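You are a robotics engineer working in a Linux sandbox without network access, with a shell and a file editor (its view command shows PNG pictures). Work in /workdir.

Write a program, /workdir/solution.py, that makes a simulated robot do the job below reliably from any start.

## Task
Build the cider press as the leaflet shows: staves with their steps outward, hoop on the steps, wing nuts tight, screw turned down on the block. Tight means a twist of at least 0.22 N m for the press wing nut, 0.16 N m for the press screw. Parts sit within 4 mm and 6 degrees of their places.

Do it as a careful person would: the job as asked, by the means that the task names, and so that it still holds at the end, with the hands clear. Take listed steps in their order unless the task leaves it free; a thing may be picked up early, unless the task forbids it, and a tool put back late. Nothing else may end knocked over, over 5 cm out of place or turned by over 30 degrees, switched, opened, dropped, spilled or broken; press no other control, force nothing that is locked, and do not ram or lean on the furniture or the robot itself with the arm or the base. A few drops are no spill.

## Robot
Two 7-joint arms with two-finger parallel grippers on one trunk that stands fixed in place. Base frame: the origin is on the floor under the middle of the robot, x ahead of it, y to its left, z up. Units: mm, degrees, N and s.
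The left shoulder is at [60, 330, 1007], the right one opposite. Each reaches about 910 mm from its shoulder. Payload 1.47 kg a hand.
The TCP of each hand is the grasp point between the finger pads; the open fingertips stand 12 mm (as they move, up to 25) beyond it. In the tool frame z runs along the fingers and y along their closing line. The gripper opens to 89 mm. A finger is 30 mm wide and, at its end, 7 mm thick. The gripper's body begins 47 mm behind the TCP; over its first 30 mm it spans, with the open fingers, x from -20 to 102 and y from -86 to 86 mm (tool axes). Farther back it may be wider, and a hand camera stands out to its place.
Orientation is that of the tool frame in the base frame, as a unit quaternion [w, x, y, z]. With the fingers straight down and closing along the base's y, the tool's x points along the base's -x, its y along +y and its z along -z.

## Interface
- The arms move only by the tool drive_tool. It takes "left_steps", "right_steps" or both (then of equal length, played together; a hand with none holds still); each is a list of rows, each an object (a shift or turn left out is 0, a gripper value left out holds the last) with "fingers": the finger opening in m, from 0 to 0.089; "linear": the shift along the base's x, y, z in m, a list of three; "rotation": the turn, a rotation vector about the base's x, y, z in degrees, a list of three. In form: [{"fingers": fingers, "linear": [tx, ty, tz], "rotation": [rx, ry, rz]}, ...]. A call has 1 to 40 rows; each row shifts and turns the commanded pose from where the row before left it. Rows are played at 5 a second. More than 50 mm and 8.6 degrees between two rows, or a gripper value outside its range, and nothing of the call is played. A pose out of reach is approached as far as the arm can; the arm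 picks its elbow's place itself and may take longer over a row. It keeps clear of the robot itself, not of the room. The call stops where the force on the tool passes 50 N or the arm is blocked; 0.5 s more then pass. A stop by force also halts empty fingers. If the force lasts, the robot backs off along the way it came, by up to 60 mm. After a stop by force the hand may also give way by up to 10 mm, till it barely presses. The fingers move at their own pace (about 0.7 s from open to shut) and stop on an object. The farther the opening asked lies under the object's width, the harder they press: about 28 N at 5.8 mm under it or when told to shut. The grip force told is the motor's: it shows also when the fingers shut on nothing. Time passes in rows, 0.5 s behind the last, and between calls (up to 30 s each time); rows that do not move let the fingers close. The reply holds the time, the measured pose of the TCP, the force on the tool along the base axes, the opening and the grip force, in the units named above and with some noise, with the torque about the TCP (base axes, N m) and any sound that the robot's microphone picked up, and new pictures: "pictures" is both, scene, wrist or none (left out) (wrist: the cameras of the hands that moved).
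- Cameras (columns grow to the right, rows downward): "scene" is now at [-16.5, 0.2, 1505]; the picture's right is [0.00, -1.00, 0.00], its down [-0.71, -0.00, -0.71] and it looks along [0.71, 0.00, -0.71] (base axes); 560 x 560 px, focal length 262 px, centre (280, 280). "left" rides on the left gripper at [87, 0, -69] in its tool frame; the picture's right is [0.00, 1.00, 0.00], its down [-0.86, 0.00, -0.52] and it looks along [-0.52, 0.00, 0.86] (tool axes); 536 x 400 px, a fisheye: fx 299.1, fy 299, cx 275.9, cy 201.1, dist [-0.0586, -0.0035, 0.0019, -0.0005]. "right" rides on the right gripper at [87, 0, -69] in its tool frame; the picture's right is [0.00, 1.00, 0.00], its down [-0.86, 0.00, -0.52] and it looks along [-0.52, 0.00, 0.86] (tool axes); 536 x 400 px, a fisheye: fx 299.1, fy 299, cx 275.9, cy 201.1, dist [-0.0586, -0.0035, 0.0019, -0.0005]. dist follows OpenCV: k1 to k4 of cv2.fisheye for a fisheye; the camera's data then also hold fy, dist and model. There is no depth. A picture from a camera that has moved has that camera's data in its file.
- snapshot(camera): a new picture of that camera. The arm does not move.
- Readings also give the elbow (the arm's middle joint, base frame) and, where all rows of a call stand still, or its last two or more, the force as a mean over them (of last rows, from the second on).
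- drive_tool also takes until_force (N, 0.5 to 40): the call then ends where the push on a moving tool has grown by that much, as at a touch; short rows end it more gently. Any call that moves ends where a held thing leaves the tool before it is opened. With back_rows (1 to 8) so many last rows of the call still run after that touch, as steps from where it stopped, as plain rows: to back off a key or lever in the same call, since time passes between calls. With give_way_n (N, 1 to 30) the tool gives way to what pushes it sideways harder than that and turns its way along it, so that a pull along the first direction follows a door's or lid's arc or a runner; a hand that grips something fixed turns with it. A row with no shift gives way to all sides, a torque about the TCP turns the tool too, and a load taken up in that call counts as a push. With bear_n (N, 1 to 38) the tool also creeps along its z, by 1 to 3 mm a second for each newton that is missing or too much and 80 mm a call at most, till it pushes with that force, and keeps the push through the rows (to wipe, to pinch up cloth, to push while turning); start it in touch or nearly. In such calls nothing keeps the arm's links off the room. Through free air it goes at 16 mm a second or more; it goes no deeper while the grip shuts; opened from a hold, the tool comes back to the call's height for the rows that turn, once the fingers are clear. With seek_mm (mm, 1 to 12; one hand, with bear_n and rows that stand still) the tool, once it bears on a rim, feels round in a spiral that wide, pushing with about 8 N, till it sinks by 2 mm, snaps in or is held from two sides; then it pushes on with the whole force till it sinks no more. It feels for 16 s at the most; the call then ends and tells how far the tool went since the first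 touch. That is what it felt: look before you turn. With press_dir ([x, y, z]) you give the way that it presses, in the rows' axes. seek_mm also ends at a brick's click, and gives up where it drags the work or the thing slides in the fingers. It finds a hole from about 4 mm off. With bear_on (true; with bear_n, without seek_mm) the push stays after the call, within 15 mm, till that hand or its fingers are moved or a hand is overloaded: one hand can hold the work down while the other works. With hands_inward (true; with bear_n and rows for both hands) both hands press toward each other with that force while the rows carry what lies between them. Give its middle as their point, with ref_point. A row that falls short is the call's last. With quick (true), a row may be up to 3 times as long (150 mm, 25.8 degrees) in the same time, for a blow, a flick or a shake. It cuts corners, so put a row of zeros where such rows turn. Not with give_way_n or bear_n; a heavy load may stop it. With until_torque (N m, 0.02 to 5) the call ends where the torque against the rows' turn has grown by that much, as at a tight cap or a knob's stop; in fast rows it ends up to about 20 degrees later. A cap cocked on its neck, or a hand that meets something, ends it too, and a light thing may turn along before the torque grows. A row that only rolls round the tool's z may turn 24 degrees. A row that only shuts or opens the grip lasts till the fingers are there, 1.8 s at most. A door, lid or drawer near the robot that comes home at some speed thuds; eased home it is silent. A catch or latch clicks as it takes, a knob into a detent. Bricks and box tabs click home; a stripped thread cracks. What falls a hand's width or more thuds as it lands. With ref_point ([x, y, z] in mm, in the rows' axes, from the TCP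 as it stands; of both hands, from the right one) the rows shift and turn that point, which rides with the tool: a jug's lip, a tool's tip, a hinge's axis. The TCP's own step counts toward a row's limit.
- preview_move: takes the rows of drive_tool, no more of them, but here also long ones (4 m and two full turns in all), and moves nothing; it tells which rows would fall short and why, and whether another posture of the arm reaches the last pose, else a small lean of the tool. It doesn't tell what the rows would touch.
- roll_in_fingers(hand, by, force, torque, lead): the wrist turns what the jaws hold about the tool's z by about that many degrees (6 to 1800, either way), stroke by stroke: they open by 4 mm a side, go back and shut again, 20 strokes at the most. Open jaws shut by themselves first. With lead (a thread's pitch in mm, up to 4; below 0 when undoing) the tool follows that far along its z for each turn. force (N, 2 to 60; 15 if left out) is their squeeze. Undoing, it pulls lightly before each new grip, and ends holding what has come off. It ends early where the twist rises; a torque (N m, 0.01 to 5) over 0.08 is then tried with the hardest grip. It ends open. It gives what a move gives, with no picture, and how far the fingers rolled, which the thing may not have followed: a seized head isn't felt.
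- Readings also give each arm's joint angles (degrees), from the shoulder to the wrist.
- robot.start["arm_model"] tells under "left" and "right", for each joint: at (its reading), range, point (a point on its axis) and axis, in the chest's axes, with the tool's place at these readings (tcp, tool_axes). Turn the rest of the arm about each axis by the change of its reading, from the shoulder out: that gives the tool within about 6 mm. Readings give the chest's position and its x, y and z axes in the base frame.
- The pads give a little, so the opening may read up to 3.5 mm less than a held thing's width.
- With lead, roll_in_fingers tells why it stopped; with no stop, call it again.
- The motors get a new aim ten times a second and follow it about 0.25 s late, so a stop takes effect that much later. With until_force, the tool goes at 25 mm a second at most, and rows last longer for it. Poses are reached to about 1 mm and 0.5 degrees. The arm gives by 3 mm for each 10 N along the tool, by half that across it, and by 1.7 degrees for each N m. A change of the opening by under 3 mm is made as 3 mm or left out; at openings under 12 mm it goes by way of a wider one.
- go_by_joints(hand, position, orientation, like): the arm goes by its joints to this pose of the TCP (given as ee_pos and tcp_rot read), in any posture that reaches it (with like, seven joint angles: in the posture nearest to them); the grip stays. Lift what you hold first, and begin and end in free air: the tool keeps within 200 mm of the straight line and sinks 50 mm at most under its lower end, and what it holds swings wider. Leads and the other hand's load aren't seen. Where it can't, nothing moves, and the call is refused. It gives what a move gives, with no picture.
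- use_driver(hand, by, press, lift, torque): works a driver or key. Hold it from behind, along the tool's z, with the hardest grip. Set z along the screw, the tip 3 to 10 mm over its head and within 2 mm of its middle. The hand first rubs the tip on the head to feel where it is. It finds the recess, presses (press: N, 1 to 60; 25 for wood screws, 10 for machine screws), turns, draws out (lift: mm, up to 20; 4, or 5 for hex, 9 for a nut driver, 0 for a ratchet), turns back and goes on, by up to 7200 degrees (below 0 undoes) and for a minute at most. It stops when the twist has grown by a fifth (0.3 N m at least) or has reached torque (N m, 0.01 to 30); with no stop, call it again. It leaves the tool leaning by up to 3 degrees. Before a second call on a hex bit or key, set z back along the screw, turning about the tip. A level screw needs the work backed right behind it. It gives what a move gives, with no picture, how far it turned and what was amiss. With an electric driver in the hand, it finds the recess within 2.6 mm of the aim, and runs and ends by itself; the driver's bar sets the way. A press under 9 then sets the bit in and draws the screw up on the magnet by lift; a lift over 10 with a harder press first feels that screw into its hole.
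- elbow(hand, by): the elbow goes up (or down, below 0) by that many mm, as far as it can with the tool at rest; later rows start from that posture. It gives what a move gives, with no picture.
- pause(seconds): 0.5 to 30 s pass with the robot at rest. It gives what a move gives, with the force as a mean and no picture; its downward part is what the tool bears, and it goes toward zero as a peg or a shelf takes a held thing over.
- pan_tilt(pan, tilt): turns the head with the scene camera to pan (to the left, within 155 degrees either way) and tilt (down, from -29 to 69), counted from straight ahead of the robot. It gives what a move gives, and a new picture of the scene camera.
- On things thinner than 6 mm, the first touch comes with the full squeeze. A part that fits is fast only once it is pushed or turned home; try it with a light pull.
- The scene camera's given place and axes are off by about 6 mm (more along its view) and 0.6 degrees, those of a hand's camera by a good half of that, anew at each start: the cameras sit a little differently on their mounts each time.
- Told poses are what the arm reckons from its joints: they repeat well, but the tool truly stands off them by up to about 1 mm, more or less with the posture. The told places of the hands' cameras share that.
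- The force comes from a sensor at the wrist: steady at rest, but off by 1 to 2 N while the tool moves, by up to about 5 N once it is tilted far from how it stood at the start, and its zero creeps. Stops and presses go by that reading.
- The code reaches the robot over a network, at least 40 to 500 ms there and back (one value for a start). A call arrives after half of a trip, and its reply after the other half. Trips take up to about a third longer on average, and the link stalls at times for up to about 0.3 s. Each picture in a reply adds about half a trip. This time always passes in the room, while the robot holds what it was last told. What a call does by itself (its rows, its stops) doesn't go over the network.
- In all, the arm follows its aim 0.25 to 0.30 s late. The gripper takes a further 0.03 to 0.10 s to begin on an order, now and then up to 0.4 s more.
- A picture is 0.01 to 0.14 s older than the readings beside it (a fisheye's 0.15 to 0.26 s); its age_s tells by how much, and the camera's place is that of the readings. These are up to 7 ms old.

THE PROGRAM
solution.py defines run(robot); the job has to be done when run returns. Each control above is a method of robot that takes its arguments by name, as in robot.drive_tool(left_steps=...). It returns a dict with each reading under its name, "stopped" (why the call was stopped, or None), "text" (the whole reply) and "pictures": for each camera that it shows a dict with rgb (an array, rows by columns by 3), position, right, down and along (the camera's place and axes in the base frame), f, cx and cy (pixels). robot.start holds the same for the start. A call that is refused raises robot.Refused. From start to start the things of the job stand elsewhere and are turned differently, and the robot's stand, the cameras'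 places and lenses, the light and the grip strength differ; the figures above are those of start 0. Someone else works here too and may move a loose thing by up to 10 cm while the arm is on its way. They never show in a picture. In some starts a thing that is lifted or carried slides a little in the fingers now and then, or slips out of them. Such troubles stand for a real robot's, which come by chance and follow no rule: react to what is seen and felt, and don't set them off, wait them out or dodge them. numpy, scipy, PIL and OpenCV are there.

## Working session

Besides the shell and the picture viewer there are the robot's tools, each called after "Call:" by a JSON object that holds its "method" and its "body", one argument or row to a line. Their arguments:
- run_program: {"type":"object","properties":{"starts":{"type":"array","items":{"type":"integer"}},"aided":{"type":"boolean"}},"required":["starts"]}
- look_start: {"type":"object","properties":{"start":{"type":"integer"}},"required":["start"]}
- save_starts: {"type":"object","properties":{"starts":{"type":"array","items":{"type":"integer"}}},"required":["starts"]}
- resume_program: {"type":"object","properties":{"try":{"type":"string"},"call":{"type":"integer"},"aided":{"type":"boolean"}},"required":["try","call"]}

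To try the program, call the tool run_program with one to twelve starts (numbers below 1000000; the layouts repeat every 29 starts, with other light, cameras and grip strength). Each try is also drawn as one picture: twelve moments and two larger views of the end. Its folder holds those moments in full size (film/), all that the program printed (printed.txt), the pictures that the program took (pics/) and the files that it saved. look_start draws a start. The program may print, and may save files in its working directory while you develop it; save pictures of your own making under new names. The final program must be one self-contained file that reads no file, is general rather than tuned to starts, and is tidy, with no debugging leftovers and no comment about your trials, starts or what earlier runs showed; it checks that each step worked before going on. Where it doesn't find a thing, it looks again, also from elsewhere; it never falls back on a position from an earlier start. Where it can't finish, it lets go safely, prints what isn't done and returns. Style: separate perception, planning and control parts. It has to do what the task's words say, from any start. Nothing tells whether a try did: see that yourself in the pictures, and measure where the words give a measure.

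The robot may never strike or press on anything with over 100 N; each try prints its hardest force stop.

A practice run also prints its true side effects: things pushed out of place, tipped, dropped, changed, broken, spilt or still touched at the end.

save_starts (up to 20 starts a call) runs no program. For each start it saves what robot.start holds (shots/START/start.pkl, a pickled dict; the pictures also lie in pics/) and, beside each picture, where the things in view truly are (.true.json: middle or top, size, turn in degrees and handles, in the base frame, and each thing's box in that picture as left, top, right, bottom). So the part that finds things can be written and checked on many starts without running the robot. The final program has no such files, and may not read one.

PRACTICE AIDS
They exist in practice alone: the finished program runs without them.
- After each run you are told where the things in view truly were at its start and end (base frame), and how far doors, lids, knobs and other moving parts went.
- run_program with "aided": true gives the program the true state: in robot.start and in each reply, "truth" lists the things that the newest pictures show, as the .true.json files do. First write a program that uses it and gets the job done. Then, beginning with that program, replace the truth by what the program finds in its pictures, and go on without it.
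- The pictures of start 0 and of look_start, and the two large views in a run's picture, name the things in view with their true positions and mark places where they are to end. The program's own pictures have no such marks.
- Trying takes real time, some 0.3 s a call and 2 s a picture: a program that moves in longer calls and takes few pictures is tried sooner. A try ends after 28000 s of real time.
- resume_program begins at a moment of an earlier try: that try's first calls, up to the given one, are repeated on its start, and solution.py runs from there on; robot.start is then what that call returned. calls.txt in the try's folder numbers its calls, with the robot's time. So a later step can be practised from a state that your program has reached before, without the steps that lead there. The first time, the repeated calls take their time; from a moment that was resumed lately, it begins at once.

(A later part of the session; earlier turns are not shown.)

View /workdir/v/a.png

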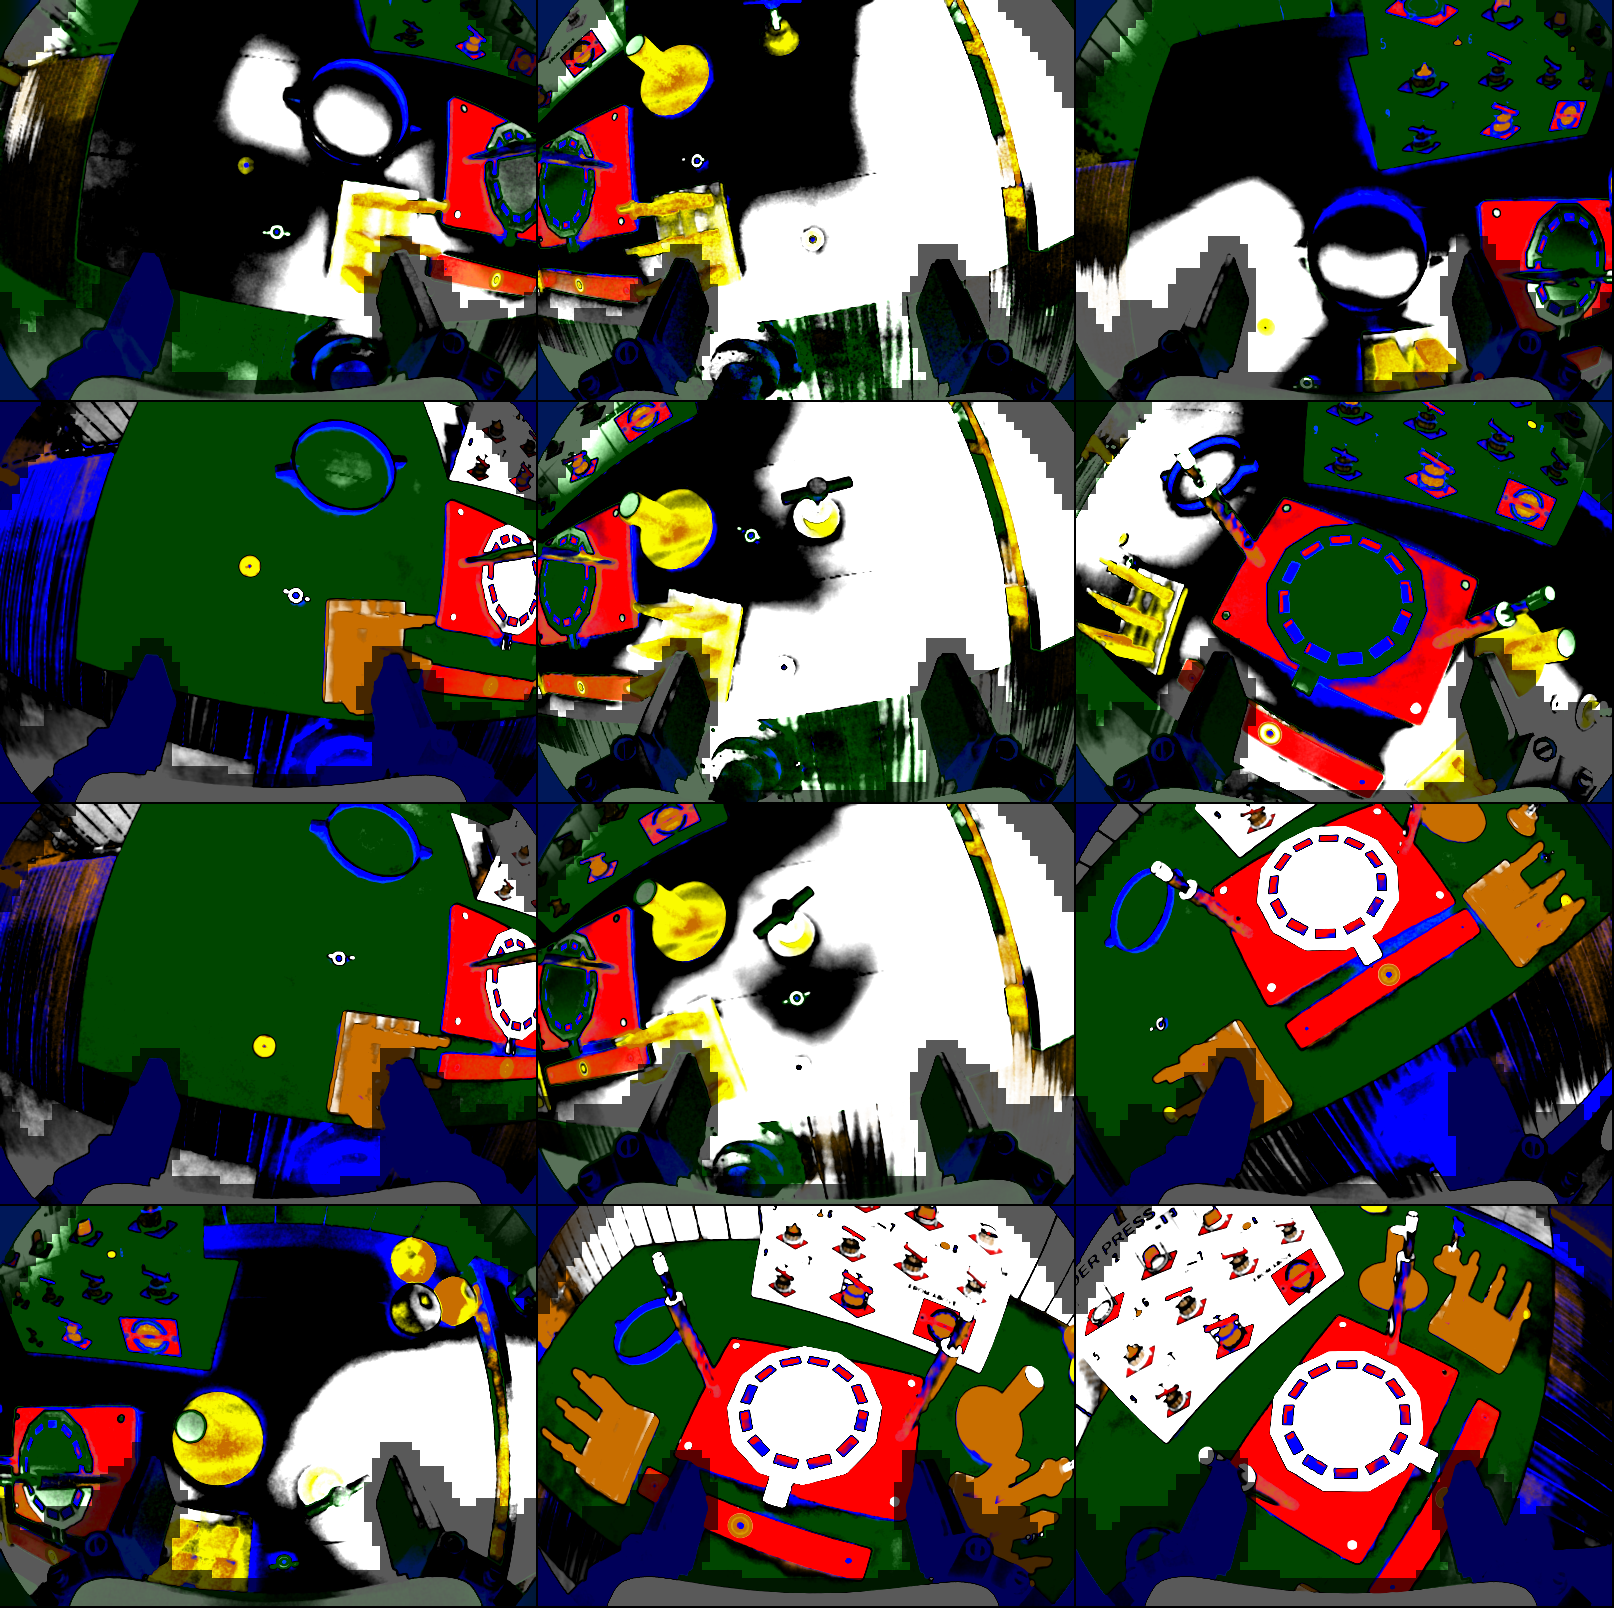

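```bash
cd /workdir && ls -la . src dev runs | head -120
```

```text
.:
total 48
drwxr-xr-x  9 agent agent 4096 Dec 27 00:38 .
drwxr-xr-x 22 root  root  4096 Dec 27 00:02 ..
drwxr-xr-x  2 agent agent 4096 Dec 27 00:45 dev
drwxr-xr-x  2 agent agent 4096 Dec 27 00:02 pics
drwxr-xr-x 23 agent agent 4096 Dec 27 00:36 runs
drwxr-xr-x 22 agent agent 4096 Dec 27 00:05 shots
-rw-r--r--  1 agent agent 7645 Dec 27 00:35 solution.py
drwxr-xr-x  2 agent agent 4096 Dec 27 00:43 src
drwxr-xr-x  3 agent agent 4096 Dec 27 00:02 start0
drwxr-xr-x  2 agent agent 4096 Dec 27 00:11 v

dev:
total 124
drwxr-xr-x 2 agent agent 4096 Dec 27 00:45 .
drwxr-xr-x 9 agent agent 4096 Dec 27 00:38 ..
-rw-r--r-- 1 agent agent 4561 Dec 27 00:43 cal.pkl
-rw-r--r-- 1 agent agent  264 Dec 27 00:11 cal004.npy
-rw-r--r-- 1 agent agent 1955 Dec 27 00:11 cam.py
-rw-r--r-- 1 agent agent  588 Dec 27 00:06 e1.py
-rw-r--r-- 1 agent agent 1082 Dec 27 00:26 e10.py
-rw-r--r-- 1 agent agent 1620 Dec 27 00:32 e11.py
-rw-r--r-- 1 agent agent  568 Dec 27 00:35 e12.py
-rw-r--r-- 1 agent agent 1263 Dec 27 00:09 e2.py
-rw-r--r-- 1 agent agent 1327 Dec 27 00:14 e3.py
-rw-r--r-- 1 agent agent 1320 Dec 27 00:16 e4.py
-rw-r--r-- 1 agent agent 1399 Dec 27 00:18 e5.py
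-rw-r--r-- 1 agent agent  478 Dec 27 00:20 e6.py
-rw-r--r-- 1 agent agent  613 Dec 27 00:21 e7.py
-rw-r--r-- 1 agent agent  678 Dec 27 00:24 e8.py
-rw-r--r-- 1 agent agent  760 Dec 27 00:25 e9.py
-rw-r--r-- 1 agent agent 1595 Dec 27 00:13 kin.py
-rw-r--r-- 1 agent agent 4368 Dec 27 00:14 lib0.py
-rw-r--r-- 1 agent agent 2709 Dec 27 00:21 lib1.py
-rw-r--r-- 1 agent agent 1548 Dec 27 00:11 meas.py
-rw-r--r-- 1 agent agent  694 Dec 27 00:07 mont.py
-rw-r--r-- 1 agent agent 5806 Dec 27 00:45 pv.py
-rw-r--r-- 1 agent agent 1363 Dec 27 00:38 t1.py
-rw-r--r-- 1 agent agent 1793 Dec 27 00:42 t2.py
-rw-r--r-- 1 agent agent  534 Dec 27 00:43 t3.py
-rw-r--r-- 1 agent agent 2701 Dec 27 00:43 t4.py
-rw-r--r-- 1 agent agent  325 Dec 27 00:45 t5.py

runs:
total 92
drwxr-xr-x 23 agent agent 4096 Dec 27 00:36 .
drwxr-xr-x  9 agent agent 4096 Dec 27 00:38 ..
drwxr-xr-x  3 agent agent 4096 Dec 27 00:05 002_start1
drwxr-xr-x  4 agent agent 4096 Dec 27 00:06 003_start1
drwxr-xr-x  4 agent agent 4096 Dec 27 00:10 004_start1
drwxr-xr-x  4 agent agent 4096 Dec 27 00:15 005_start1
drwxr-xr-x  4 agent agent 4096 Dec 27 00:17 006_start1
drwxr-xr-x  4 agent agent 4096 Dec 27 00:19 007_start1
drwxr-xr-x  4 agent agent 4096 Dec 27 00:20 008_start1
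drwxr-xr-x  4 agent agent 4096 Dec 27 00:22 009_start1
drwxr-xr-x  4 agent agent 4096 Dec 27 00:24 010_start1
drwxr-xr-x  4 agent agent 4096 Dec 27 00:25 011_start1
drwxr-xr-x  4 agent agent 4096 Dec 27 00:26 012_start1
drwxr-xr-x  4 agent agent 4096 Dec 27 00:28 013_start1
drwxr-xr-x  4 agent agent 4096 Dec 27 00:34 014_start1
drwxr-xr-x  4 agent agent 4096 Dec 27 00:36 015_start0
drwxr-xr-x  4 agent agent 4096 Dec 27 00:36 015_start2
drwxr-xr-x  4 agent agent 4096 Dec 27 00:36 015_start3
drwxr-xr-x  4 agent agent 4096 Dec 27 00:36 015_start4
drwxr-xr-x  4 agent agent 4096 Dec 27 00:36 015_start5
drwxr-xr-x  4 agent agent 4096 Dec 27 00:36 015_start6
drwxr-xr-x  4 agent agent 4096 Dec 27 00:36 015_start7
drwxr-xr-x  4 agent agent 4096 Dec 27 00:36 015_start8

src:
total 40
drwxr-xr-x 2 agent agent  4096 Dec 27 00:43 .
drwxr-xr-x 9 agent agent  4096 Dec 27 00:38 ..
-rw-r--r-- 1 agent agent  9115 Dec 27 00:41 a_geometry.py
-rw-r--r-- 1 agent agent  3738 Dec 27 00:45 b_shapes.py
-rw-r--r-- 1 agent agent 11794 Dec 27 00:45 c_camera.py
-rw-r--r-- 1 agent agent  2380 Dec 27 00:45 d_calibrate.py
```

```bash
cd /workdir && cat src/a_geometry.py src/b_shapes.py
```

```text
"""Build the cider press: staves, hoop, block, crossbeam, collars, wing nuts and screw.

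The file has five parts: geometry, the shapes of the parts, perception, planning and control.
Lengths are in mm, angles in degrees, and a pose is a 4 x 4 matrix in the robot's base frame.
"""
import itertools
import re

import cv2
import numpy as np
from scipy.spatial.transform import Rotation

# ======================================================================================
# Geometry
# ======================================================================================

UP = np.array([0.0, 0.0, 1.0])


def shift(x=0.0, y=0.0, z=0.0):
    pose = np.eye(4)
    pose[:3, 3] = x, y, z
    return pose


def spin(x=0.0, y=0.0, z=0.0):
    """The turn by a rotation vector in degrees."""
    pose = np.eye(4)
    pose[:3, :3] = cv2.Rodrigues(np.radians([x, y, z], dtype=float))[0]
    return pose


def inverse(pose):
    back = np.eye(4)
    back[:3, :3] = pose[:3, :3].T
    back[:3, 3] = -pose[:3, :3].T @ pose[:3, 3]
    return back


def carry(pose, points):
    return np.asarray(points, float) @ pose[:3, :3].T + pose[:3, 3]


def moved(pose, by):
    """The pose shifted along the base axes."""
    return shift(*by) @ pose


def nudged(pose, step, about=None):
    """The pose shifted by step[:3] and turned by step[3:] about a point, along the base axes."""
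    about = pose[:3, 3] if about is None else np.asarray(about, float)
    return shift(*(about + step[:3])) @ spin(*step[3:]) @ shift(*-about) @ pose


def turn_between(a, b):
    """Rotation vector, in base axes, that takes the axes of pose a to those of pose b."""
    return Rotation.from_matrix(b[:3, :3] @ a[:3, :3].T).as_rotvec(degrees=True)


def blend(a, b, share):
    return nudged(a, share * np.r_[b[:3, 3] - a[:3, 3], turn_between(a, b)])


def heading(pose):
    return np.degrees(np.arctan2(pose[1, 0], pose[0, 0]))


def lean(pose):
    """Angle between the pose's z axis and the vertical."""
    return np.degrees(np.arccos(np.clip(pose[2, 2], -1, 1)))


def wrap(angle, period=360):
    return (angle + period / 2) % period - period / 2


def toward(angle):
    return np.array([np.cos(np.radians(angle)), np.sin(np.radians(angle)), 0.0])


def spaced(half, step):
    """Middles of equal pieces, about one step long, of the stretch from -half to half."""
    count = max(1, int(round(2 * half / step)))
    return ((np.arange(count) + 0.5) / count * 2 - 1) * half


class Box:
    """A cuboid between given limits along the axes of the frame `at`."""

    def __init__(self, x, y, z, stuff, at=np.eye(4)):
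        limits = np.array([x, y, z], float)
        self.half = np.abs(limits[:, 1] - limits[:, 0]) / 2
        self.pose = at @ shift(*limits.mean(1))
        self.stuff = stuff

    def distance(self, points):
        over = np.abs(points) - self.half
        return np.linalg.norm(np.maximum(over, 0), axis=-1) + np.minimum(over.max(-1), 0)

    def hit(self, eye, rays):
        """How far along each ray the body begins (infinite for a miss)."""
        rays = np.where(np.abs(rays) < 1e-9, 1e-9, rays)
        a, b = (-self.half - eye) / rays, (self.half - eye) / rays
        near, far = np.minimum(a, b).max(-1), np.maximum(a, b).min(-1)
        return np.where((near < far) & (near > 0), near, np.inf)

    def edges(self, eye, step):
        """Points on the edges, with the edges' directions."""
        points, along = [], []
        for axis in range(3):
            run = spaced(self.half[axis], step)
            for signs in itertools.product((-1, 1), repeat=2):
                corner = np.insert(np.array(signs, float), axis, 0) * self.half
                points.append(corner + np.outer(run, np.eye(3)[axis]))
                along.append(np.tile(np.eye(3)[axis], (len(run), 1)))
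        return np.vstack(points), np.vstack(along)

    def skin(self, step):
        axes = [np.linspace(-h, h, int(2 * h / step) + 2) for h in self.half]
        grid = np.stack(np.meshgrid(*axes), -1).reshape(-1, 3)
        return grid[self.distance(grid) > -1e-6]


class Tube:
    """A cylinder, with or without a bore, along the z axis of the frame `at`."""

    def __init__(self, radius, z, stuff, bore=0.0, at=np.eye(4)):
        self.radius, self.bore, self.stuff = radius, bore, stuff
        self.half = np.array([radius, radius, abs(z[1] - z[0]) / 2])
        self.pose = at @ shift(z=np.mean(z))

    def distance(self, points):
        r = np.hypot(points[..., 0], points[..., 1])
        side = np.maximum(r - self.radius, self.bore - r) if self.bore else r - self.radius
        end = np.abs(points[..., 2]) - self.half[2]
        return np.hypot(np.maximum(side, 0), np.maximum(end, 0)) + np.minimum(np.maximum(side, end), 0)

    def hit(self, eye, rays):
        rise = np.where(np.abs(rays[:, 2]) < 1e-9, 1e-9, rays[:, 2])
        far = (np.sign(eye[2]) * self.half[2] - eye[2]) / rise
        r = np.linalg.norm(eye[:2] + far[:, None] * rays[:, :2], axis=1)
        near = np.where((far > 0) & (r <= self.radius) & (r >= self.bore), far, np.inf)
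        a, b = (rays[:, :2] ** 2).sum(1) + 1e-12, rays[:, :2] @ eye[:2]
        for radius, sign in ((self.radius, -1), (self.bore, 1)):
            root = b * b - a * (eye[:2] @ eye[:2] - radius ** 2)
            far = (-b + sign * np.sqrt(np.maximum(root, 0))) / a
            on_wall = (root > 0) & (far > 0) & (np.abs(eye[2] + far * rise) <= self.half[2])
            near = np.where(on_wall, np.minimum(near, far), near)
        return near

    def circle(self, radius, step):
        angle = np.pi * spaced(1, min(step / (np.pi * radius), 0.1))
        return np.column_stack([np.cos(angle), np.sin(angle), 0 * angle])

    def edges(self, eye, step):
        """Points on the rims and on the two outlines as seen from the eye."""
        points, along = [], []
        for radius in filter(None, (self.radius, self.bore)):
            ring = self.circle(radius, step)
            for z in (-self.half[2], self.half[2]):
                points.append(radius * ring + z * UP)
                along.append(np.cross(UP, ring))
        away = np.hypot(eye[0], eye[1])
        if away > 1.5 * self.radius:
            run = spaced(self.half[2], step)
            for sign in (-1, 1):
                angle = np.degrees(np.arctan2(eye[1], eye[0]) + sign * np.arccos(self.radius / away))
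                points.append(self.radius * toward(angle) + np.outer(run, UP))
                along.append(np.tile(UP, (len(run), 1)))
        return np.vstack(points), np.vstack(along)

    def skin(self, step):
        levels = np.linspace(-self.half[2], self.half[2], int(2 * self.half[2] / step) + 2)
        points = [self.radius * self.circle(self.radius, step) + z * UP for z in levels]
        for radius in np.arange(self.bore or step / 2, self.radius, step):
            points += [radius * self.circle(radius, step) + z * UP for z in levels[[0, -1]]]
        return np.vstack(points)


class Shape:
    """A rigid body made of boxes and tubes. Of a plain one a camera sees only the outline."""

    def __init__(self, *pieces, plain=False):
        self.pieces, self.plain = pieces, plain
        self.into = [inverse(piece.pose) for piece in pieces]
        self.corners = np.vstack([carry(piece.pose, piece.half * list(itertools.product((-1, 1), repeat=3)))
                                  for piece in pieces])
        self.middle = (self.corners.min(0) + self.corners.max(0)) / 2
        self.size = np.linalg.norm(self.corners - self.middle, axis=1).max()
        self._skin = None

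    @property
    def skin(self):
        if self._skin is None:
            self._skin = np.vstack([carry(piece.pose, piece.skin(6.0)) for piece in self.pieces])
        return self._skin

    def distance(self, points, stuff=None):
        return np.min([piece.distance(carry(into, points)) for piece, into in zip(self.pieces, self.into)
                       if stuff in (None, piece.stuff)], axis=0)

    def hit(self, eye, rays):
        """Distance to the body along each of the unit rays, and what it is made of there."""
        depth, stuff = np.full(len(rays), np.inf), np.full(len(rays), '', object)
        to_middle = self.middle - eye
        close = np.flatnonzero(to_middle @ to_middle - (rays @ to_middle) ** 2 < self.size ** 2)
        if len(close):
            each = np.array([piece.hit(carry(into, eye), rays[close] @ into[:3, :3].T)
                             for piece, into in zip(self.pieces, self.into)])
            depth[close] = each.min(0)
            stuff[close] = np.array([piece.stuff for piece in self.pieces], object)[each.argmin(0)]
        return depth, stuff

    def edges(self, eye, step):
        """Points and directions of the edges; pieces of no stuff take up room but show none."""
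        points, along = [], []
        for piece, into in zip(self.pieces, self.into):
            if piece.stuff:
                p, d = piece.edges(carry(into, eye), step)
                points.append(carry(piece.pose, p))
                along.append(d @ piece.pose[:3, :3].T)
        return np.vstack(points), np.vstack(along)


# ======================================================================================
# Shapes: each part has its origin in the middle of its underside, with z up
# ======================================================================================

def both(half):
    return -half, half


TRAY, SLOT_FLOOR, SLOT_RING = 40.0, 20.0, 70.0
POST_SPAN, SHOULDER, POST_TOP = 122.0, 190.0, 242.0
STAVE_HEIGHT, STEP_HEIGHT = 120.0, 96.0

PRESS = Shape(
    Box(both(99), both(144), (0, 19), 'red'),
    Tube(92, (19, TRAY - 0.1), None),
    Box((-119, -88), both(12), (25, TRAY), None),
    *[Box((62.35, 77.65), both(14.6), (TRAY - 0.2, TRAY), 'dark', spin(z=a)) for a in range(0, 360, 30)],
    *[Tube(radius, z, stuff, at=shift(y=side * POST_SPAN)) for side in (-1, 1)
      for radius, z, stuff in ((8.5, (19, SHOULDER), None), (5, (SHOULDER, POST_TOP), 'steel'))])
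STAVE = Shape(Box(both(7), both(14), (0, STEP_HEIGHT), 'wood'),
              Box((-7, 1), both(14), (STEP_HEIGHT, STAVE_HEIGHT), 'wood'))
RACK = Shape(Box(both(68), both(54), (0, 20), 'wood'))
POCKETS = [shift(x, y, 6) for x in (46, 0, -46) for y in (-26, 26)]
HOOP = Shape(Tube(77, (0, 22), 'dark', bore=73.6),
             Box(both(6.6), (76, 102), (1, 22), 'dark'), Box(both(6.6), (-102, -76), (1, 22), 'dark'))
BLOCK = Shape(Tube(59, (0, 16), 'wood'), Tube(18, (16, 126), 'wood'), Tube(13.8, (126, 130), 'steel'))
BEAM = Shape(Box(both(17.9), both(142), (0, 26), 'red'),
             Tube(12.9, (25.9, 26.1), 'brass', bore=6.9), Tube(6.9, (25.9, 26.1), 'dark'),
             *[Tube(5.8, (25.9, 26.1), 'dark', at=shift(y=side * POST_SPAN)) for side in (-1, 1)])
COLLAR = Shape(Tube(13, (0, 8), 'brass', bore=5.6))
NUT = Shape(Tube(9, (0, 10), 'steel', bore=5.3),
            Box((8.8, 19), both(1.9), (4, 23.6), 'steel'), Box((-19, -8.8), both(1.9), (4, 23.6), 'steel'))
SCREW = Shape(Tube(5.9, (0, 87), 'steel'), Tube(10.9, (87, 105), 'dark'),
              Tube(6.4, both(35.7), 'dark', at=shift(z=96) @ spin(y=90)))
STAND = Shape(Tube(30, (0, 5.3), 'wood'), Tube(18, (5.3, 42), 'wood'))
LEAFLET = Shape(Box((0, 2), both(208), (0, 290), 'steel', spin(y=25)))


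def fingertip(opening):
    """How far the fingertips stand beyond the TCP; they swing on links of 55 mm."""
    return np.sqrt(55 ** 2 - (opening / 2 - 9) ** 2) - 29.9


def gripper(opening):
    """The hand in the tool frame."""
    gap, tip = opening / 2, fingertip(opening)
    pieces = [Box((-22, 28), both(50), (-91, -47), None), Box(both(36), both(50), (-150, -91), None),
              Box((-55, -30), both(17), (-115, -83), None), Box((28, 73), both(15), (-125, -95), None),
              Tube(50, (-290, -150), None)]
    for side in (-1, 1):
        pieces += [Box(both(15), (side * gap, side * (gap + 7)), (tip - 45, tip), 'dark'),
                   Box(both(15), (side * (gap + 2), side * (gap + 14)), (tip - 50, tip - 16), None),
                   Box(both(18), (side * (gap + 2), side * (gap + 30)), (tip - 72, tip - 40), None),
                   Box(both(12), (side * 20, side * (56 + gap * 0.67)), (-85, -40), None)]
    return Shape(*pieces)


def fingers(opening):
    """The ends of the two fingers, as the hand's camera sees them."""
    gap, tip = opening / 2, fingertip(opening)
    pieces = [Box(both(20), both(90), (-90, tip - 38), None)]
    for side in (-1, 1):
        pieces += [Box((-15, 13), (side * gap, side * (gap + 2)), (tip - 36, tip - 1.9), 'dark'),
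                   Box(both(15), (side * (gap + 2), side * (gap + 7.5)), (tip - 15, tip - 2.2), 'dark'),
                   Box(both(15), (side * (gap + 2), side * (gap + 12)), (tip - 38, tip - 15), None)]
    return Shape(*pieces, plain=True)


CAMERA_BODY = Shape(Box((73, 105), both(15), (-95, -65), None))
```

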